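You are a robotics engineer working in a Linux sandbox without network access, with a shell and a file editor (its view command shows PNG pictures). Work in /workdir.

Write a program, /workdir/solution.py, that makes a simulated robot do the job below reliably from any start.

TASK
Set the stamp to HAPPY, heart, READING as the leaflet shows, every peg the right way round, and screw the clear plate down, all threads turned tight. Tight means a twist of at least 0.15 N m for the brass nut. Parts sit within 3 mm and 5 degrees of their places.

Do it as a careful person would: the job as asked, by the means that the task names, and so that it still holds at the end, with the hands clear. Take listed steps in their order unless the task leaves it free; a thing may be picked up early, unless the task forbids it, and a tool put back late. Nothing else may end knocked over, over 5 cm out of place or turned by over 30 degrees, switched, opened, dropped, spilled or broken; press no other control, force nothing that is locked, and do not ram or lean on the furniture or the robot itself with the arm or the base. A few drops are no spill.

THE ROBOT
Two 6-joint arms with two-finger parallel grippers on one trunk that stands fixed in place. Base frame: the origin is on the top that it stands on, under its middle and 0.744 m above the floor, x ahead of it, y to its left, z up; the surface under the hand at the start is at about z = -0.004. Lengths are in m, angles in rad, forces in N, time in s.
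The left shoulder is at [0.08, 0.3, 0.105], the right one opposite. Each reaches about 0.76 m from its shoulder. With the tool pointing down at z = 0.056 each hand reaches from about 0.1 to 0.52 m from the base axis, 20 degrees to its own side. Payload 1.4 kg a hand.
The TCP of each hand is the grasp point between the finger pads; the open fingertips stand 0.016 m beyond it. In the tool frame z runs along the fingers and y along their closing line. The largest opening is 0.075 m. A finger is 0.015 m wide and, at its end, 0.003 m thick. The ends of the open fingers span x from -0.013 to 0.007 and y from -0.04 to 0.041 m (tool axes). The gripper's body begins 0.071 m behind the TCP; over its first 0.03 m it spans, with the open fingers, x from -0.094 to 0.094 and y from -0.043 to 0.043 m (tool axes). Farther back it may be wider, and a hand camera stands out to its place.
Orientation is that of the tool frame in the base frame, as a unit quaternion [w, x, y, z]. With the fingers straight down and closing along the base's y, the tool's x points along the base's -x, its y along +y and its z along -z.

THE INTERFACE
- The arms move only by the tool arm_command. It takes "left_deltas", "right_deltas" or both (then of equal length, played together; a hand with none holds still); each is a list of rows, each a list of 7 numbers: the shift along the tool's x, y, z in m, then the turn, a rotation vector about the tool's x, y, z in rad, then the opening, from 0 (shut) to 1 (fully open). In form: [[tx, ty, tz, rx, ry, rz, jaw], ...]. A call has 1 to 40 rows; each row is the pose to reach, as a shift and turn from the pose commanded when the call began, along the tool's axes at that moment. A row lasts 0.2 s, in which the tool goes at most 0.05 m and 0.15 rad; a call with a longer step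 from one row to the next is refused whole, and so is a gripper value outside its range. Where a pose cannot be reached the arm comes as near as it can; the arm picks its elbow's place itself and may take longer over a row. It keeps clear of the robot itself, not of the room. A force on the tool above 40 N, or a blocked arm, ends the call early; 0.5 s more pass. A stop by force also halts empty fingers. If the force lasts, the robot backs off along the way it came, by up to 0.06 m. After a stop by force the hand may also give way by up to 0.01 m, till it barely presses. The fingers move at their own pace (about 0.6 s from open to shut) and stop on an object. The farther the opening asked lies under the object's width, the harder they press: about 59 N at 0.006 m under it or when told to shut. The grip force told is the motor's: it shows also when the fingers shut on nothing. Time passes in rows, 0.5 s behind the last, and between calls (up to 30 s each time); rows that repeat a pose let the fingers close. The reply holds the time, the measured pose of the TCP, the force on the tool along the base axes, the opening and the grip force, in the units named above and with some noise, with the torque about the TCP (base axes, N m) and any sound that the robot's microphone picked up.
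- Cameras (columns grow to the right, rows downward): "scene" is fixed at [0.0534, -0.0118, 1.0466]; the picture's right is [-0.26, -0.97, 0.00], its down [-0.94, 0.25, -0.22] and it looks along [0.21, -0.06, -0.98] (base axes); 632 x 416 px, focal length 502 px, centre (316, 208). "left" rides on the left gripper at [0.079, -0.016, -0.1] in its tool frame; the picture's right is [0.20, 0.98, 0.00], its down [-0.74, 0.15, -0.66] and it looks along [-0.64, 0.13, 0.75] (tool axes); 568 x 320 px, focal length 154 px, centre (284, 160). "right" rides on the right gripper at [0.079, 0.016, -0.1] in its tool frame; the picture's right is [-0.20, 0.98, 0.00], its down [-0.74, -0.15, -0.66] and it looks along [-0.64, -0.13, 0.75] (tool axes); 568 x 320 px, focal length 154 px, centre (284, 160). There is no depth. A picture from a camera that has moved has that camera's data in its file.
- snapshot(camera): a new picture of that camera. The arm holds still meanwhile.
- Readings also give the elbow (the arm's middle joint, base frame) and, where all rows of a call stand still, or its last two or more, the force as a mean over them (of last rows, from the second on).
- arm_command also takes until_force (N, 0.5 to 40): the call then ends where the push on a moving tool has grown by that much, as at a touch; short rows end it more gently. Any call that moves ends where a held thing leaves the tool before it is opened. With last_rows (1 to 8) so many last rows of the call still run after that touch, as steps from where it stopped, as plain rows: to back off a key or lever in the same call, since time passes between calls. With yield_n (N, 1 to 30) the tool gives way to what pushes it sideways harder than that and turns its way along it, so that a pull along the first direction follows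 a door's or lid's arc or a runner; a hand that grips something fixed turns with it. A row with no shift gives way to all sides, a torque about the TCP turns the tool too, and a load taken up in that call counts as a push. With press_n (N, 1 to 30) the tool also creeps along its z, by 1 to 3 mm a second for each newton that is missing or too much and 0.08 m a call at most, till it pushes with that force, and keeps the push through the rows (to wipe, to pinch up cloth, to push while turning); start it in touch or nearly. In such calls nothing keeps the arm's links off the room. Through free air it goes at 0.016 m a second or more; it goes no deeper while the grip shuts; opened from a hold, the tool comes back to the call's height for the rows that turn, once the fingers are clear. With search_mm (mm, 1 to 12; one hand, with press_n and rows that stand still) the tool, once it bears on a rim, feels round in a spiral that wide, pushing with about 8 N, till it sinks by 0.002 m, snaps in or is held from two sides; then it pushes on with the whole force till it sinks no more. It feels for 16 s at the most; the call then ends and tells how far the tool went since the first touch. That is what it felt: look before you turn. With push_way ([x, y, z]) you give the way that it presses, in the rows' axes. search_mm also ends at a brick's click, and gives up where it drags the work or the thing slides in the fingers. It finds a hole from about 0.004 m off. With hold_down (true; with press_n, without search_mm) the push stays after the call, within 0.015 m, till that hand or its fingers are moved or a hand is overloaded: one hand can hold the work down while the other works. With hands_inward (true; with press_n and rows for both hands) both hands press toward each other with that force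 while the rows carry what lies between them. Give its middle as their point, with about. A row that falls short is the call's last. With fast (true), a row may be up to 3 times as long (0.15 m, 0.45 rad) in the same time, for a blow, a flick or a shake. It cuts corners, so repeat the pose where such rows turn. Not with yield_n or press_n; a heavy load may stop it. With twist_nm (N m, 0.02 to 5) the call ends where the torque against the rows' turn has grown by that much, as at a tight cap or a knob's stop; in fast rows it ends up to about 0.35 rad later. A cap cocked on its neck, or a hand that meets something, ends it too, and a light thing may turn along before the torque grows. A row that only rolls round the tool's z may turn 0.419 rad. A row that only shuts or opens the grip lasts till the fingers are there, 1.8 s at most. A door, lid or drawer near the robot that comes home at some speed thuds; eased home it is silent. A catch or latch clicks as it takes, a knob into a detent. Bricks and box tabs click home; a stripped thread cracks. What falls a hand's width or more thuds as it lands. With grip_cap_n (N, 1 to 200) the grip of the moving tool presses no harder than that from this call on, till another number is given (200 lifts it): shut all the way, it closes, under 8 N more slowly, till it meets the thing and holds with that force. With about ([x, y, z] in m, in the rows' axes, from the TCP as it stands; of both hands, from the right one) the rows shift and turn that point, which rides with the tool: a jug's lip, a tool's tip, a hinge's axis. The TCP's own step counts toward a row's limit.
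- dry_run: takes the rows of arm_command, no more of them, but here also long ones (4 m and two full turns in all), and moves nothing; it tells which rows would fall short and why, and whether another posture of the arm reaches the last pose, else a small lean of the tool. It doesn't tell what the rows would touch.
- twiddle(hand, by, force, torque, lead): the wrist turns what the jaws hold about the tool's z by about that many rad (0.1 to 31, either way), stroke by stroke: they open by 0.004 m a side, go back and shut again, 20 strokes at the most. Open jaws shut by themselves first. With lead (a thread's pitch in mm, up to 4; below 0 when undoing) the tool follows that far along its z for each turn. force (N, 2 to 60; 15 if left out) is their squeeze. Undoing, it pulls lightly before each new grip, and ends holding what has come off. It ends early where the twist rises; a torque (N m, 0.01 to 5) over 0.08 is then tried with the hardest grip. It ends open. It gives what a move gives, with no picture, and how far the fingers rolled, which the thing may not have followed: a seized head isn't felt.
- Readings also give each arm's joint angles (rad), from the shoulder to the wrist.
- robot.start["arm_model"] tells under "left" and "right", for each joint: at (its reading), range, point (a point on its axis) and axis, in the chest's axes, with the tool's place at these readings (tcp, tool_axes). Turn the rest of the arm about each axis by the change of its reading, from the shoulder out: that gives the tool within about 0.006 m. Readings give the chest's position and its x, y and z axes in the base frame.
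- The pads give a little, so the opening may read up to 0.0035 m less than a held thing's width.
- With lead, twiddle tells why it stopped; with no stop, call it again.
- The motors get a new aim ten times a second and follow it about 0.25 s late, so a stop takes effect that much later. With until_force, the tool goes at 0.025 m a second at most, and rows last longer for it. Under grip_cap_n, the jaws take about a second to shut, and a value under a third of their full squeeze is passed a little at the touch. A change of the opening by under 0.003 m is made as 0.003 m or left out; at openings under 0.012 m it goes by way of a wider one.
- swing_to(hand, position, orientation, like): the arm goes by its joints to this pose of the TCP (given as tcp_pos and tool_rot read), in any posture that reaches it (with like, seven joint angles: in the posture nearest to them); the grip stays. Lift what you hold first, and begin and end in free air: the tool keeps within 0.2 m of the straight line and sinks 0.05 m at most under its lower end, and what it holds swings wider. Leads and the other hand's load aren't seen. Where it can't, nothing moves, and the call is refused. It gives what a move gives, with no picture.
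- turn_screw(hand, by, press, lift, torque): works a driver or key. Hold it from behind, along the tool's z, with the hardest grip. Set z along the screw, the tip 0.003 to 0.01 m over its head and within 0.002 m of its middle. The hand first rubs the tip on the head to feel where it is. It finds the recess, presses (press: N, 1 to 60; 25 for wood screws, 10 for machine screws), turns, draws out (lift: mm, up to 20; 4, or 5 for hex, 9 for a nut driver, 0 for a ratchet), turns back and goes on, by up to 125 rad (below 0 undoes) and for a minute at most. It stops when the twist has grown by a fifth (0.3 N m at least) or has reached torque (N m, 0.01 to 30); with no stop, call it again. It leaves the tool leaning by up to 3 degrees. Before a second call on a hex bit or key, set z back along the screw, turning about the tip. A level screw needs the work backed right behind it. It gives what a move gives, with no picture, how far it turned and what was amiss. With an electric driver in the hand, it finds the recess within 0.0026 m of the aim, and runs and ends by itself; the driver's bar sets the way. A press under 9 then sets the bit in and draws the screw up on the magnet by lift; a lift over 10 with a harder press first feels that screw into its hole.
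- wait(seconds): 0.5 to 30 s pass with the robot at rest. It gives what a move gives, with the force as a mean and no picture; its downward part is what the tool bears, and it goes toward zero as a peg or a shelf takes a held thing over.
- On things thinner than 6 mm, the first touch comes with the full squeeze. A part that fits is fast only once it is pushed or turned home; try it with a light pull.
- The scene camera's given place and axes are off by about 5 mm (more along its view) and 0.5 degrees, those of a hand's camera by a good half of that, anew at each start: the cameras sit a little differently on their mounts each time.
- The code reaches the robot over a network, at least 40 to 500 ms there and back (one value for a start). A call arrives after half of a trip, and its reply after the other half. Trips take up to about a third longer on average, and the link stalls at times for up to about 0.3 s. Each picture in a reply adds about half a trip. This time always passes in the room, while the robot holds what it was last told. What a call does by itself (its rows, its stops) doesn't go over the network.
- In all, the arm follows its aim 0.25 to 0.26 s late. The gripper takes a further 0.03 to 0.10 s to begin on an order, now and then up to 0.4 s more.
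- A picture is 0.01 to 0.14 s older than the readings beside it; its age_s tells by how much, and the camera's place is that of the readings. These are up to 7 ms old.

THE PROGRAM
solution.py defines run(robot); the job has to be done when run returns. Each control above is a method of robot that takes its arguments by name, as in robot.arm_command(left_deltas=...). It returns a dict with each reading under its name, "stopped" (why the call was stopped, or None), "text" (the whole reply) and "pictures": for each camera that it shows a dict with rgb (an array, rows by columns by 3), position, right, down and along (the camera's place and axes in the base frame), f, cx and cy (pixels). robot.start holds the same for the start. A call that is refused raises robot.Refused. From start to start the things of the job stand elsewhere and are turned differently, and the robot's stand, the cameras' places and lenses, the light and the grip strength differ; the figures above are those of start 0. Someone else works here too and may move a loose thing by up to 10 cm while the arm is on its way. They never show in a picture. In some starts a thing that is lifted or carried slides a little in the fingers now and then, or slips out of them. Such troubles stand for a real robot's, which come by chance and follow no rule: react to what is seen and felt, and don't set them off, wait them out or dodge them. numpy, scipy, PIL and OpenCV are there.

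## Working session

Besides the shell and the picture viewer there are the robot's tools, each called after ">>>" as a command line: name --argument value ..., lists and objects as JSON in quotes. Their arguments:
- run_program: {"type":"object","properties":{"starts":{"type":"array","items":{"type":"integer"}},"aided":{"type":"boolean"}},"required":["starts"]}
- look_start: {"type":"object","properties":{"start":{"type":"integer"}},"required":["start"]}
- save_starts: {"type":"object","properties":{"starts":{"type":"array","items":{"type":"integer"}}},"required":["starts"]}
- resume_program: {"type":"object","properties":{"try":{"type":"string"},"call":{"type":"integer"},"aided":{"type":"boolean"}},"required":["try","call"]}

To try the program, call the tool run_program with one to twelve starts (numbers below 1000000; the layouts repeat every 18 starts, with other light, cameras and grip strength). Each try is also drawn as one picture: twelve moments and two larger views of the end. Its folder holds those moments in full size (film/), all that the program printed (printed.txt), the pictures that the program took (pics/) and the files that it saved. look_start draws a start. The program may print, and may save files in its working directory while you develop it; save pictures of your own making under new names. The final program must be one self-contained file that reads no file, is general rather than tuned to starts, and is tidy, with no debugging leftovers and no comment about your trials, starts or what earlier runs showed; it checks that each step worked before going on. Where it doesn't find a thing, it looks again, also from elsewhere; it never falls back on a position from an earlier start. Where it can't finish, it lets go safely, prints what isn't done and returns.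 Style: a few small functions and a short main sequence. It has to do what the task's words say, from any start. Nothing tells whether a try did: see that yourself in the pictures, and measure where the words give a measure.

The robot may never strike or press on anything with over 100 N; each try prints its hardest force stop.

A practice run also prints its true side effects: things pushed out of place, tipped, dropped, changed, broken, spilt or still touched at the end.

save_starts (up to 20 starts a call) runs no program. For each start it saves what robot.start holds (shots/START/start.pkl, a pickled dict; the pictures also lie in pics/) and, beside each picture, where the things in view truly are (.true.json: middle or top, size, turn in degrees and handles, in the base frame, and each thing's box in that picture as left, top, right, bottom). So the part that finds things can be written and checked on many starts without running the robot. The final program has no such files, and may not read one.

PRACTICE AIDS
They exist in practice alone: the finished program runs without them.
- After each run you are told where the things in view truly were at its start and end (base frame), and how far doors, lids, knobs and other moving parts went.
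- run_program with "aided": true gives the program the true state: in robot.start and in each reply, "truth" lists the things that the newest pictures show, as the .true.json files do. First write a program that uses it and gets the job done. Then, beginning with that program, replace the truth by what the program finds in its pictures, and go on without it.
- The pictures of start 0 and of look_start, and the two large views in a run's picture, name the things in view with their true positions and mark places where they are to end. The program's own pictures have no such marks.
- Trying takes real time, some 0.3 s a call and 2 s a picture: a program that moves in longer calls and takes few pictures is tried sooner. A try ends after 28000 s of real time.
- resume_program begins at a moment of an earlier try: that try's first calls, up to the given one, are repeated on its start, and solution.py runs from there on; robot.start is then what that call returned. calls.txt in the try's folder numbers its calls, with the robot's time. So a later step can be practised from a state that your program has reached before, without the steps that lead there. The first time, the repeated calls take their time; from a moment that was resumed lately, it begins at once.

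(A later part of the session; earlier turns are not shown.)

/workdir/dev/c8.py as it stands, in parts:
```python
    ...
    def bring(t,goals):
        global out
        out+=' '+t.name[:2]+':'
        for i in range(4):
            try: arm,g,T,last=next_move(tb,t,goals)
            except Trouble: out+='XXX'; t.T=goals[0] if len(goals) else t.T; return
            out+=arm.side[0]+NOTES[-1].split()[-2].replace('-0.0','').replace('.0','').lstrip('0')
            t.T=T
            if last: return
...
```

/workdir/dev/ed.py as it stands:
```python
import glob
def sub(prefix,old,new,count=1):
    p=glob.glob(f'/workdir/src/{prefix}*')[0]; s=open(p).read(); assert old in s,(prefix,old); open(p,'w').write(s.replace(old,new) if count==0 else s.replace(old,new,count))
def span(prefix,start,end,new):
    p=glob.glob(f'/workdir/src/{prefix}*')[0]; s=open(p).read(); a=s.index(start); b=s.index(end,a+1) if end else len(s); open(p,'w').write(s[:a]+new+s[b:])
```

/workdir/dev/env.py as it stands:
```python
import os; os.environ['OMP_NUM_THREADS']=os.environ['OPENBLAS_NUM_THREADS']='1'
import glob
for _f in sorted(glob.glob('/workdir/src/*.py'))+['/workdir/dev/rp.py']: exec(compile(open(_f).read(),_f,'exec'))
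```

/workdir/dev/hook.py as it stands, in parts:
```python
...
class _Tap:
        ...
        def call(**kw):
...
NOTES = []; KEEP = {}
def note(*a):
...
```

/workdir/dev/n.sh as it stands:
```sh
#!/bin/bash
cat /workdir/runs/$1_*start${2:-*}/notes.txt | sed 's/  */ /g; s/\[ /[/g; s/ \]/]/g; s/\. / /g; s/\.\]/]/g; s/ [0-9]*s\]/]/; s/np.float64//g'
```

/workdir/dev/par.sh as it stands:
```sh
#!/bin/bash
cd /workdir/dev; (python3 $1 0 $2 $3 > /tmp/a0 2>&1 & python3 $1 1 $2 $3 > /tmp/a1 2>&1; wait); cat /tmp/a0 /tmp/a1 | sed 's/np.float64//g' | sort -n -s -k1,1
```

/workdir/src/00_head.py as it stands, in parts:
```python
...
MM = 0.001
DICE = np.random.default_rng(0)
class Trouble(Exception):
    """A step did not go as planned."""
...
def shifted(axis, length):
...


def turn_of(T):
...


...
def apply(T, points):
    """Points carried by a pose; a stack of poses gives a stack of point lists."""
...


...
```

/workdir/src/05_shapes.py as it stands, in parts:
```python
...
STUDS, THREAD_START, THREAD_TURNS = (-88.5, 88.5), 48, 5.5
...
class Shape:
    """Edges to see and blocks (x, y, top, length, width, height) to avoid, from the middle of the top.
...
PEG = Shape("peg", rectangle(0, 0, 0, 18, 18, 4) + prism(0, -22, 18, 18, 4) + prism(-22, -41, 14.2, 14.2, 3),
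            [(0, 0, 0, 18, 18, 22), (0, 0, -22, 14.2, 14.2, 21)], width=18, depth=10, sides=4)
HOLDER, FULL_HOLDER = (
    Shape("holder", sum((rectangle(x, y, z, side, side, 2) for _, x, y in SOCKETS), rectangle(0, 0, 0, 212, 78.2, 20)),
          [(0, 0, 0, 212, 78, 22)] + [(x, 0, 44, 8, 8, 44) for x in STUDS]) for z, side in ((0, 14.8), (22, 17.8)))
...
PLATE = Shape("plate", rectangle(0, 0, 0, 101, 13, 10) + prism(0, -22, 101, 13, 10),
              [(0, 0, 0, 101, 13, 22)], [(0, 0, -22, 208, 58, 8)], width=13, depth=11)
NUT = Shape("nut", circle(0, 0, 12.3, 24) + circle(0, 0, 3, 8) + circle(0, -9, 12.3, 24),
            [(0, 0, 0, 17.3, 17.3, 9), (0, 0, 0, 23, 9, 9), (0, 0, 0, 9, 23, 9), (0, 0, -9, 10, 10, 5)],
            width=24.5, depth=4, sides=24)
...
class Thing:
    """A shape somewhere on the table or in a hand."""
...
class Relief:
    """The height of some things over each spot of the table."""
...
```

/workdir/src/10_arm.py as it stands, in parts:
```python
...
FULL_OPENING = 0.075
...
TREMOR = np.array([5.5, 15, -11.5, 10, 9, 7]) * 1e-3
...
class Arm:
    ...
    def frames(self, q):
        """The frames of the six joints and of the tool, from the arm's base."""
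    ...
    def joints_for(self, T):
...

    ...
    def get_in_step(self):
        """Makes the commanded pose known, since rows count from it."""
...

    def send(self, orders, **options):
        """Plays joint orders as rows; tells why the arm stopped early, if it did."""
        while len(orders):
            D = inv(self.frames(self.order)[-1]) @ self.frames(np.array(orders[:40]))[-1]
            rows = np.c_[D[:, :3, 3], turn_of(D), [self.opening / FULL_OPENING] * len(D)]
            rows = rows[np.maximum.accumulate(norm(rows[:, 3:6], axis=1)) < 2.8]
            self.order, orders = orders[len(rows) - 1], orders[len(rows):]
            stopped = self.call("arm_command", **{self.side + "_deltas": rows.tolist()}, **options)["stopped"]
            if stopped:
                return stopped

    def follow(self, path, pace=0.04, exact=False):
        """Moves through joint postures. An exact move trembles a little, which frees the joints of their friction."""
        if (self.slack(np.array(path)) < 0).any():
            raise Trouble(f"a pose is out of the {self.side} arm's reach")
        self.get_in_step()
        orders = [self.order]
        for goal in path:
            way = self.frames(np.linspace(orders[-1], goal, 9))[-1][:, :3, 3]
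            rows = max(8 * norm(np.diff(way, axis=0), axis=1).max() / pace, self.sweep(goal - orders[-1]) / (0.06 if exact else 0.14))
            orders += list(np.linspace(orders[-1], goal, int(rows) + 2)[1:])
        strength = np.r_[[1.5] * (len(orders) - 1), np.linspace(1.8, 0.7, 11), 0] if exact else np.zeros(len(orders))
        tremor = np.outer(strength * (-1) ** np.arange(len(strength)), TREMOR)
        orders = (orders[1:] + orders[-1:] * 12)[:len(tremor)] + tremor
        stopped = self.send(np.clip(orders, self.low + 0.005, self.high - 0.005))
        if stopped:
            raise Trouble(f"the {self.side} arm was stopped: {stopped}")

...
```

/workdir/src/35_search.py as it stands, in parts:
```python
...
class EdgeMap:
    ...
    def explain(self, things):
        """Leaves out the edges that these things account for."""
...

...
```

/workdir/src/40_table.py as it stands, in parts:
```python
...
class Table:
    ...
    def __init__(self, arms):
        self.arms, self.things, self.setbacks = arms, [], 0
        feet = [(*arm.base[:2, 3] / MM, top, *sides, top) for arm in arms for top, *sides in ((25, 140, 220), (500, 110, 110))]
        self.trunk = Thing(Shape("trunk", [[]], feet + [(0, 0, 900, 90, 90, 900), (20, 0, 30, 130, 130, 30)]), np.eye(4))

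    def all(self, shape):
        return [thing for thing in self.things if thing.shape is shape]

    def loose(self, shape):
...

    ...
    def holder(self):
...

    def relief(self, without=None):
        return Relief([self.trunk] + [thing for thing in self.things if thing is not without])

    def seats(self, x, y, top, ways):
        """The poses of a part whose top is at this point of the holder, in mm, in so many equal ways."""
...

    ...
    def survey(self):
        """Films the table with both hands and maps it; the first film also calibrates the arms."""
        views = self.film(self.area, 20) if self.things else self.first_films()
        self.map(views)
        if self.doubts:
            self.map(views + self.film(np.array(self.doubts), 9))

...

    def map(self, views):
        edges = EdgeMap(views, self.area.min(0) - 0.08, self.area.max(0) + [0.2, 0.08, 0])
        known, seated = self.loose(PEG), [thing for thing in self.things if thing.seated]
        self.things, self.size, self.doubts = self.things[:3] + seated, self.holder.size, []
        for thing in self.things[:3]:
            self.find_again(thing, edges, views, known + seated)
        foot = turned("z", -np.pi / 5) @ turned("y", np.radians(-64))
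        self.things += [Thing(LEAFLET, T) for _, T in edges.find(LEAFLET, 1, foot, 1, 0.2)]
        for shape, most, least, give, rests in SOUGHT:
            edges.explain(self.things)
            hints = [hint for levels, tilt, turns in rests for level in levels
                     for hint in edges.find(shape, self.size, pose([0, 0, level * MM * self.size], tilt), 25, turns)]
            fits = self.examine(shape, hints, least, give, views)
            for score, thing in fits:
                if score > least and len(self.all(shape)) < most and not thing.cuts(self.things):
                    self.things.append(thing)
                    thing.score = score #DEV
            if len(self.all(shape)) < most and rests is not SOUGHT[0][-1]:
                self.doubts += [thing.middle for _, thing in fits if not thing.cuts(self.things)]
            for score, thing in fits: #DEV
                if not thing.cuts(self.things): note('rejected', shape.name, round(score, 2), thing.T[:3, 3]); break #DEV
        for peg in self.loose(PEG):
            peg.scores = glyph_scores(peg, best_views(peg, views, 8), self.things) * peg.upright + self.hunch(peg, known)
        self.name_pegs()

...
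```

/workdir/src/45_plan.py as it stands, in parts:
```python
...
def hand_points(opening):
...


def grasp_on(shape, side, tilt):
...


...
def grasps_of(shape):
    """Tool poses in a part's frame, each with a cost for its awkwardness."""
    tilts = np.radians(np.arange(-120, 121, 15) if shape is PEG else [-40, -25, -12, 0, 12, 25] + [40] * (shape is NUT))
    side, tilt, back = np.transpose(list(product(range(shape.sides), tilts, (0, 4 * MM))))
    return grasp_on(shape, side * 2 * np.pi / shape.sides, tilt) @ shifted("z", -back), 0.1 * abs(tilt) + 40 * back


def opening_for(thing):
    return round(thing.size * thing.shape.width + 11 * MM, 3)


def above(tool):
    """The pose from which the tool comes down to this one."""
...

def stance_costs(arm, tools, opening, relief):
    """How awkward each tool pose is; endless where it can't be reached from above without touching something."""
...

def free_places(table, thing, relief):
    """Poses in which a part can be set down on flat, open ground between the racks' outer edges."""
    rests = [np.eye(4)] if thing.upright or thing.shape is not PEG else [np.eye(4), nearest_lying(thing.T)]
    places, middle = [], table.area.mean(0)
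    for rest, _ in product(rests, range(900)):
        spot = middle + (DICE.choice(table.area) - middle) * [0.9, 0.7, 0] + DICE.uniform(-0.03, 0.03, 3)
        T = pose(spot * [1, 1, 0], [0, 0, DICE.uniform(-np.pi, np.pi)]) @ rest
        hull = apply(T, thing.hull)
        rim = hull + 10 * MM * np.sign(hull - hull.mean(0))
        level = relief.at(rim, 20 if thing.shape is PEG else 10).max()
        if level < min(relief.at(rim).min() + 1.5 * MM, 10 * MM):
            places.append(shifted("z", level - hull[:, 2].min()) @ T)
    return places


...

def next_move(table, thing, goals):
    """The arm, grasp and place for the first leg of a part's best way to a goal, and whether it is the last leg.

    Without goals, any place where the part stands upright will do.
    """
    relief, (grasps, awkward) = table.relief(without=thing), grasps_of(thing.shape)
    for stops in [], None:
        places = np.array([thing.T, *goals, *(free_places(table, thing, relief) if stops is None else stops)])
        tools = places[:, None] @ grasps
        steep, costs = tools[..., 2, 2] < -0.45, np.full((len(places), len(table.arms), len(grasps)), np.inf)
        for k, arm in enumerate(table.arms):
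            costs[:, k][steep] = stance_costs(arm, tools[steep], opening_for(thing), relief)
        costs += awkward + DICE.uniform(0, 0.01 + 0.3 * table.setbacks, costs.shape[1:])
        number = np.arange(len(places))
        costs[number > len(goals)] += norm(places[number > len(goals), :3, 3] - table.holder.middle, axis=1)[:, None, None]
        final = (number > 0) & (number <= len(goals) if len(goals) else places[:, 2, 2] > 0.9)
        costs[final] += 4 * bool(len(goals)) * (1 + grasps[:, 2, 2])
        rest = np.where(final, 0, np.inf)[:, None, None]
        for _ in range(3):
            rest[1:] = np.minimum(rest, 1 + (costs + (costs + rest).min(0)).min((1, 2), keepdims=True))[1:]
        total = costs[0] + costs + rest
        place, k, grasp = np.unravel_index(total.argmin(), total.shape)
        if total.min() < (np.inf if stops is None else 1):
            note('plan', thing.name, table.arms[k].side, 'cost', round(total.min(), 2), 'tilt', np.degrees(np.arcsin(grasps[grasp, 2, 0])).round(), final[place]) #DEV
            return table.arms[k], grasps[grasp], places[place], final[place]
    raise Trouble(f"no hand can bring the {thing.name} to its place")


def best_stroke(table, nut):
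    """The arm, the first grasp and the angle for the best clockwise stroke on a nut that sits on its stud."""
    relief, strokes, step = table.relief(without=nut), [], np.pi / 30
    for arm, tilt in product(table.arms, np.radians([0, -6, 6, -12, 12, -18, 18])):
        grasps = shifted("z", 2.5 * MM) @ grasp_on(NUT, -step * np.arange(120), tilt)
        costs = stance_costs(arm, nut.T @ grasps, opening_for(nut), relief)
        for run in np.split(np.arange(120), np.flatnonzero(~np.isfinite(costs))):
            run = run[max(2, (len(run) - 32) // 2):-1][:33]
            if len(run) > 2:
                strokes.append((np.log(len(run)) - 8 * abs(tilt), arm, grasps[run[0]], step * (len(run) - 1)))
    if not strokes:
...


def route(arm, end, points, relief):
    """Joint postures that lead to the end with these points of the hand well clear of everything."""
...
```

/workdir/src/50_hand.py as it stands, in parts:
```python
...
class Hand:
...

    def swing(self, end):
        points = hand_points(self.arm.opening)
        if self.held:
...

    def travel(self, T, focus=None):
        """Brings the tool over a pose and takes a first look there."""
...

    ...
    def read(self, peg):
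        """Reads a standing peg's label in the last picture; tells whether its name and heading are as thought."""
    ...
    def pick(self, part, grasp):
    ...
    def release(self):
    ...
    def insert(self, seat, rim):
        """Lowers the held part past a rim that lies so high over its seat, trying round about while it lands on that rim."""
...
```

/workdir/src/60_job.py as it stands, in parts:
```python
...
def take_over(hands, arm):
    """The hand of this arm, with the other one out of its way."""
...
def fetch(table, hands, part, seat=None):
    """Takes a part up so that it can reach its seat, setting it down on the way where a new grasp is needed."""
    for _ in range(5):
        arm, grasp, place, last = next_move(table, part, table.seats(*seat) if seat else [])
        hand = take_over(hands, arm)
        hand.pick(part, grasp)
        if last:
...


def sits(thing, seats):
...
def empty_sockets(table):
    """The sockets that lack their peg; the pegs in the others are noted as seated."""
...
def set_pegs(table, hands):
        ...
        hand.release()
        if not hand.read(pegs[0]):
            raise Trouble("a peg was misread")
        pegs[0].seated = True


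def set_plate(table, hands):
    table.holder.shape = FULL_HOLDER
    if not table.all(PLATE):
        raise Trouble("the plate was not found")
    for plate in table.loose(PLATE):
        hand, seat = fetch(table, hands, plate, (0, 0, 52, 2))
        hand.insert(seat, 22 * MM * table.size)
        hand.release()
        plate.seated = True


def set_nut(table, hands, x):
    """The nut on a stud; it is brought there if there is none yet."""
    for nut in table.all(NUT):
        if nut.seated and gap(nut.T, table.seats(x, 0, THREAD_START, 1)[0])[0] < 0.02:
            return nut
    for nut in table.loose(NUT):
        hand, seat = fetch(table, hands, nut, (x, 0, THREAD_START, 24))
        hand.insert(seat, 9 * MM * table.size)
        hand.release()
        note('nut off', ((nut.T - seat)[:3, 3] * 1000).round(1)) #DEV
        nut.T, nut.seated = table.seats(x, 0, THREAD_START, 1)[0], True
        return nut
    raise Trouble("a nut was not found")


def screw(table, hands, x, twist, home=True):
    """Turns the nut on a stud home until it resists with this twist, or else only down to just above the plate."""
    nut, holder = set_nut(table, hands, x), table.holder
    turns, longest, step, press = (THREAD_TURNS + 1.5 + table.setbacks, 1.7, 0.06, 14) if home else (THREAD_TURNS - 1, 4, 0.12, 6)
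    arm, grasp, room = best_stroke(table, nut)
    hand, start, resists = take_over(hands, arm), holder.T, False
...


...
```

View /workdir/v/a.png

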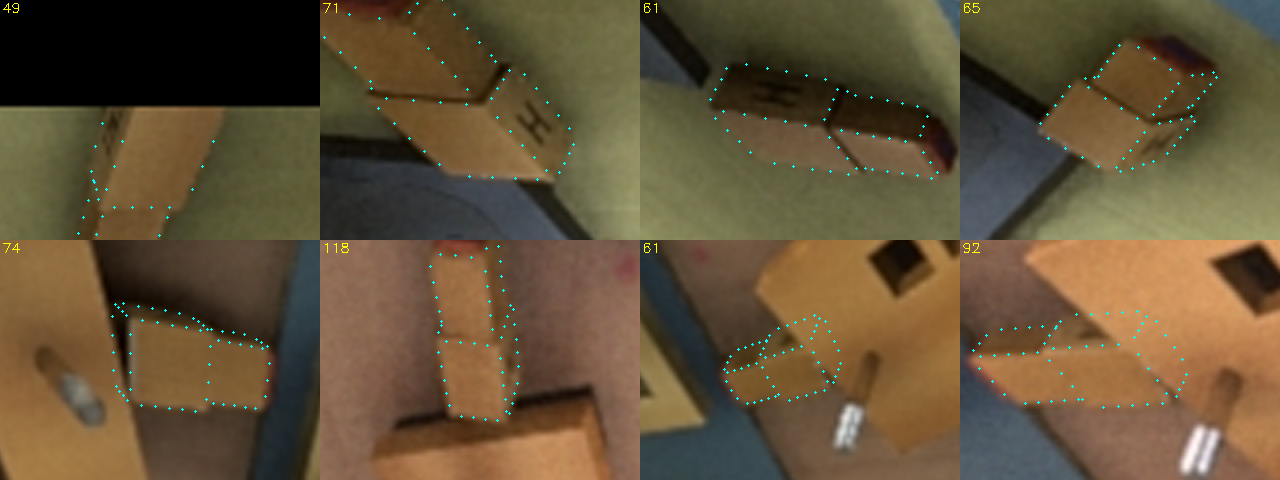

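```bash
cd /workdir/dev && python3 - <<'E'
from ed import *
span('40','''        feet = [''','''    def all(''','''
    def trunk(self, berth):
        """The arms' feet and columns and the camera's pole, widened by so many millimetres."""
        blocks = [(*arm.base[:2, 3] / MM, *block) for arm in self.arms for block in ((7, 76, 224), (500, 76, 76))]
        blocks = np.array(blocks + [(0, 0, 900, 56, 56), (20, 0, 20, 96, 96)]) + np.multiply(berth, [0, 0, 1, 2, 2])
        return Thing(Shape("trunk", [[]], np.c_[blocks, blocks[:, 2]]), np.eye(4))

''')
sub('40','''def relief(self, without=None):
        return Relief([self.trunk]''','''def relief(self, without=None, berth=26):
        return Relief([self.trunk(berth)]''')
span('45','''    side, tilt, back = np.transpose''','def opening_for','''    ways = product(range(shape.sides), tilts, (0, 4 * MM), (0, 6 * MM))
    side, tilt, back, down = np.transpose([way for way in ways if not way[3] or abs(way[1]) > 0.75])
    grasps = shifted("z", -down) @ grasp_on(shape, side * 2 * np.pi / shape.sides, tilt) @ shifted("z", -back)
    return grasps, 0.1 * abs(tilt) + 40 * back + 10 * down


''')
span('45','def next_move','def best_stroke','''def grasp_costs(table, thing, places, relief):
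    """How awkward it is to hold a part in each of these places, with each arm and each grasp."""
    grasps, awkward = grasps_of(thing.shape)
    tools = places[:, None] @ grasps
    steep, costs = tools[..., 2, 2] < -0.45, np.full((len(places), len(table.arms), len(grasps)), np.inf)
    for k, arm in enumerate(table.arms):
        costs[:, k][steep] = stance_costs(arm, tools[steep], opening_for(thing), relief)
    return costs + awkward


def moves(table, thing, goals):
    """First legs of a part's ways to a goal, best first: the arm, the grasp, the place, and whether it is the last leg.

    Without goals, any place where the part stands upright will do.
    """
    relief, grasps = table.relief(without=thing), grasps_of(thing.shape)[0]
    here = np.min([grasp_costs(table, thing, thing.T[None], table.relief(thing, berth))[0] + 0.08 * (26 - berth)
                   for berth in (26, 17, 8, 0)], 0)
    here += DICE.uniform(0, 0.01 + 0.3 * table.setbacks, here.shape)
    for samples, limit in (0, 1), (900, np.inf), (4000, np.inf):
        places = np.reshape([*goals, *free_places(table, thing, relief, samples)], (-1, 4, 4))
        if len(places):
            costs, stop = grasp_costs(table, thing, places, relief), np.arange(len(places)) >= len(goals)
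            costs[stop] += norm(places[stop, :3, 3] - table.holder.middle, axis=1)[:, None, None]
            costs[~stop] += 4 * (1 + grasps[:, 2, 2])
            final = ~stop if len(goals) else places[:, 2, 2] > 0.9
            rest = np.where(final, 0, np.inf)[:, None, None]
            for _ in range(3):
                rest = np.minimum(rest, 1 + (costs + (costs + rest).min(0)).min((1, 2), keepdims=True))
            total, best = here + (costs + rest).min(0), (costs + rest).argmin(0)
            for k, g in sorted(np.argwhere(total < limit), key=lambda way: total[tuple(way)]):
                note('plan', thing.name, table.arms[k].side, 'cost', round(here[k, g], 2), round(total[k, g], 2), 'tilt', np.degrees(np.arcsin(grasps[g, 2, 0])).round(), final[best[k, g]]) #DEV
                yield table.arms[k], grasps[g], places[best[k, g]], final[best[k, g]]


''')
sub('45','def free_places(table, thing, relief):','def free_places(table, thing, relief, samples=2000):')
sub('45','product(rests, range(900))','product(rests, range(samples))')
span('60','''        arm, grasp, place, last = next_move''','''        hand.pick(part''','''        for arm, grasp, place, last in moves(table, part, table.seats(*seat) if seat else []):
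            hand = take_over(hands, arm)
            if hand.reaches(part, grasp):
                break
        else:
            raise Trouble(f"no hand can bring the {part.name} to its place")
''')
span('50','    def swing(','    def travel(','''    def way_to(self, end):
        points = hand_points(self.arm.opening)
        if self.held:
            points = np.vstack([points, apply(self.hold, self.held.hull)])
        return route(self.arm, end, points, self.table.relief(self.held, berth=8))

    def reaches(self, part, grasp):
        """Whether the robot lets the hand come to this grasp, with room to spare."""
        self.arm.opening = opening_for(part)
        self.arm.get_in_step()
        over, there = self.arm.joints_for(np.array([above(part.T @ grasp), part.T @ grasp]))
        return self.arm.allows([*self.way_to(over), there + 2 * TREMOR, there - 2 * TREMOR])

    def swing(self, end):
        self.arm.in_step = False
        self.arm.get_in_step()
        self.arm.follow(self.way_to(end), pace=0.025)
        self.aim, self.bias, self.slop = None, np.zeros(6), np.zeros(6)

''')
span('10','    def send(','    def follow(','''    def rows(self, orders):
        D = inv(self.frames(self.order)[-1]) @ self.frames(np.array(orders[:40]))[-1]
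        return np.c_[D[:, :3, 3], turn_of(D), [self.opening / FULL_OPENING] * len(D)]

    def allows(self, path):
        """Whether the arm would keep clear of the robot itself along these postures."""
        orders = np.vstack([np.linspace(a, b, 6)[1:] for a, b in zip([self.order, *path], path)])
        with suppress(self.robot.Refused):
            return "short" not in self.robot.dry_run(**{self.side + "_deltas": self.rows(orders).tolist()})["text"]

    def send(self, orders, **options):
        """Plays joint orders as rows; tells why the arm stopped early, if it did."""
        while len(orders):
            rows = self.rows(orders)
            rows = rows[np.maximum.accumulate(norm(rows[:, 3:6], axis=1)) < 2.8]
            self.order, orders = orders[len(rows) - 1], orders[len(rows):]
            stopped = self.call("arm_command", **{self.side + "_deltas": rows.tolist()}, **options)["stopped"]
            if stopped:
                return stopped

''')
sub('60','''        if not hand.read(pegs[0]):
            raise Trouble("a peg was misread")
        pegs[0].seated = True
''','''        if not hand.read(pegs[0]):
            raise Trouble("a peg was misread")
        if (name, x, y) in empty_sockets(table):
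            raise Trouble(f"the {name} does not sit in its socket")
''')
span('60','def set_plate','def screw(','''def set_plate(table, hands):
    table.holder.shape = FULL_HOLDER
    if not table.all(PLATE):
        raise Trouble("the plate was not found")
    plate, seat = table.all(PLATE)[0], (0, 0, 52, 2)
    if not sits(plate, table.seats(*seat)):
        hand, place = fetch(table, hands, plate, seat)
        hand.insert(place, 22 * MM * table.size)
        hand.release()
    plate.seated = sits(plate, table.seats(*seat))
    if not plate.seated:
        raise Trouble("the plate does not lie on the pegs")


def set_nut(table, hands, x):
    """The nut on a stud; it is brought there if there is none yet."""
    for _ in range(2):
        seat = table.seats(x, 0, THREAD_START, 1)[0]
        for nut in table.all(NUT):
            if norm((nut.T - seat)[:3, 3] * [1, 1, 0.4]) < 4.5 * MM:
                nut.T, nut.seated = table.seats(x, 0, THREAD_START - min(nut.turns, THREAD_TURNS), 1)[0], True
                return nut
        if not table.loose(NUT):
            raise Trouble("a nut was not found")
        hand, place = fetch(table, hands, table.loose(NUT)[0], (x, 0, THREAD_START, 24))
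        hand.insert(place, 9.5 * MM * table.size)
        hand.release()
    raise Trouble("a nut did not stay on its stud")


''')
sub('40','''            edges.explain(self.things)
''','''            edges.explain(self.things)
            least -= 0.02 * (2 * thorough + min(self.setbacks, 3)) * (shape is not PEG)
''')
sub('40','def map(self, views):','def map(self, views, thorough=False):')
sub('40','np.array(self.doubts), 9))','np.array(self.doubts), 9), thorough=True)')
s=open('c8.py').read().replace('next_move(tb,t,goals)','next(moves(tb,t,goals))').replace("except Trouble: out+='XXX'","except StopIteration: out+='XXX'").replace("            t.T=T\n","            t.T=T\n            if float(NOTES[-1].split()[4])>1.2: out+='!'+NOTES[-1].split()[4]\n"); open('c8.py','w').write(s)
E
./par.sh c8.py 0,3,4,7,9,13,16,6,2,11; for s in 10 11; do ./n.sh 017 $s | grep -B7 'SETBACK.*no longer' | cut -c1-100 | head -36; done
```

```text
0  E:l45!1.28 A:l-90r45 H:l-15!1.51 A:l P:rl P:r Y:rl he:r-15 R:r E:l A:r-15 D:l I:l15r N:r-15 G:l15 pl:l nu:r(r192 t0) nu:r-12(r192 t-6) 14
2  H:r-30 A:lr-15 P:rr P:r-15r Y:r he:r R:r-30 E:r-30 A:lr D:lr I:r N:r G:r pl:lr nu:r-25(r126 t-12) nu:r(r192 t0) 16
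3  I:XXX H:l A:l-15 P:r P:r Y:r-15 he:r R:r E:l-15 A:l-15 D:l-15 I:l75!2.51r45r N:r G:l-30 pl:l-25 nu:r(l192 t-6) nu:r(r156 t-6) 21
4  H:l15 A:l P:r P:r Y:r he:XXX R:r-30 E:l A:l D:l I:l N:r G:l pl:l nu:r(r156 t-12) nu:r(r192 t0) 12
6  N:r75r45 E:r90r45 he:r90r45 H:r A:r P:rr P:r-30r Y:rr he:r R:r-15r E:rr-15 A:r D:r I:r N:r G:r pl:r-12 nu:r(r192 t-6) nu:r12(r192 t0) 21
7  E:l90!2.6l45 N:XXX H:r75l45 H:l A:l P:r P:r Y:r-15 he:rr-15 R:r15 E:r A:l D:l I:l N:r-90l45r-15 G:l15 pl:l nu:r(r192 t0) nu:r12(r192 t-6) 31
9  G:l-90r45 H:l A:l P:r P:r Y:r-15 he:r15!2.14r-15 R:r E:l A:l D:l I:l15 N:r-15 G:r-30 pl:l nu:r(l192 t0) nu:r12(l192 t-6) 10
11  N:r-90l45 H:l A:l P:l-30 P:r-30 Y:rl-15 he:rl-15 R:rl E:l A:l D:l-15 I:l-15 N:l-15 G:l-15r-30 pl:l-25 nu:r(l192 t0) nu:r-25(l96 t-18) 19
13  G:r45 N:r90r45 H:l A:l P:r P:r Y:r he:r R:r E:l A:l D:l-15 I:r-15 N:r15 G:r15 pl:l-12 nu:r(l192 t0) nu:r(r84 t0) 10
16  N:r-90l45 H:l A:l-15 P:r P:r Y:r he:rl R:rl15 E:l-15 A:l D:l I:l N:l G:l pl:l nu:r(l126 t-12) nu:r40!2.01(l192 t0) 16
[454] miss [-0 0.4 2.2 1.6 1.5 4.5] slop [1.4 -0.2 0.1 -0.2 3.6 -4.7]
[454] see plate 0.66 [-0 0.1 0]
[455] grip 0.0145 0.0133135925748386 32.2
[459] miss [2.6 2.1 -3.7 12.2 -7 6.3] slop [0.3 -0.3 0.7 0.5 -0.3 2.7]
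[459] held 0.46 [-0.1 -0.6 -0] [-1 -4 -1] 0.0145
[459] see holder 0.19 [0 -0 0]
[459] see holder 0.19 [-0.9 1.1 -0]
[459] SETBACK the holder is no longer where it was
--
[562] miss [0.4 1.1 1.5 6.4 1.3 0.8] slop [-0.1 -0.3 -0.8 3.2 5.7 -0.6]
[562] see plate 0.56 [0.1 -0 -0.1]
[563] grip 0.0145 0.013313592556953729 31.7
[568] miss [-0.5 2.2 -10.6 24.1 8.3 1.2] slop [0.4 0.8 -0.4 1.2 2.2 2.4]
[568] held 0.53 [0.9 -0 -0] [-1 -3 1] 0.0145
[568] see holder 0.2 [0 -0 0]
[568] see holder 0.0 [-5.7 7.2 -0]
[568] SETBACK the holder is no longer where it was
--
[664] rejected peg 0.35 [0.1892 -0.2933 0.0169]
[664] MARK survey2
[664] MARK pegs
[664] plan plate right cost 0.31 tilt -12.0 True
[667] miss [-0.3 -1.1 -0.8 -5.1 -0.3 -0.2] slop [-0.4 0.7 -0 -2.2 -1 2.7]
[667] see plate 0.19 [0 -0 -0]
[667] see plate 0.19 [-0.2 -0 -0]
[667] SETBACK the plate is no longer where it was
[559] PECK D 0 [1.9 -0.2] -0.1 [-0.6 -0.6 -0] [-0.6, -0.1, 3.1]
[560] FEEL None ['the left tool went since the first touch: [-0.0001, -0.0006, -0.0003]']
[561] miss [-0.6 -0.9 5.4 -24.9 -53.6 -17.8] slop [-0.4 -1.7 0.6 0.5 -0.5 -2.2]
[561] held 0.84 [-0.1 -0.3 0] [-1 4 2] 0.0163
[561] PECK D 0 [3.5 -1] -0.5 [-1.2 -3.1 -1.1] [0.3, -1.1, 8.6]
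[561] see holder 0.26 [-0.1 0.2 -0]
[561] see holder 0.26 [-0.4 0.2 0]
[561] SETBACK the holder is no longer where it was
--
[728] held 0.89 [-0.1 -0.8 0] [0 2 -2] 0.0163
[730] miss [0.8 0.2 0.2 -0.6 -3.4 1.5] slop [-1.4 0.4 0.2 -0.1 -3.7 -0]
[730] held 0.86 [-0.1 -0.9 0.1] [1 2 -1] 0.0163
[730] PECK N 0 [0.9 0.3] -5.9 [0.1 0.2 0] [-2.0, 1.4, -0.8]
[730] PECK N 0 [0.9 0.3] -5.9 [0.1 0.2 0] [-2.0, 1.4, -0.8]
[730] see holder 0.23 [-0.6 -0 -0]
[730] see holder 0.25 [-3.5 0 -0]
[730] SETBACK the holder is no longer where it was
--
[1009] see G 0.66 [0.4 0.3 0]
[1009] read G [1.5 -0 1.1 -0] G 1.5
[1009] MARK pegs
[1009] plan plate left cost 1.2 tilt -25.0 True
[1013] miss [-3 3.4 0.7 -5.1 5.3 -4.5] slop [-1.5 3.5 3.3 -2.6 1.9 -9.3]
[1013] see plate 0.06 [-0.2 -0.2 -0]
[1013] see plate 0.11 [2.8 1.2 0]
[1013] SETBACK the plate is no longer where it was
--
[1104] miss [-0.8 0.6 0.7 4.8 10.2 -0.5] slop [-0 -0.5 -1.1 -2.2 2.2 -1.5]
[1104] see plate 0.69 [0 0 0]
[1105] grip 0.0133 0.012344586010236075 34.5
[1109] miss [-1.3 0.5 -1.5 -3.2 11.5 -0.4] slop [-1.1 -0.2 1.3 -5.4 2.2 -3.3]
[1109] held 0.53 [0.1 -0.8 0] [0 -2 -5] 0.0133
[1109] see holder 0.0 [0 0 0]
[1109] see holder 0.0 [0 0 0]
[1109] SETBACK the holder is no longer where it was
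```

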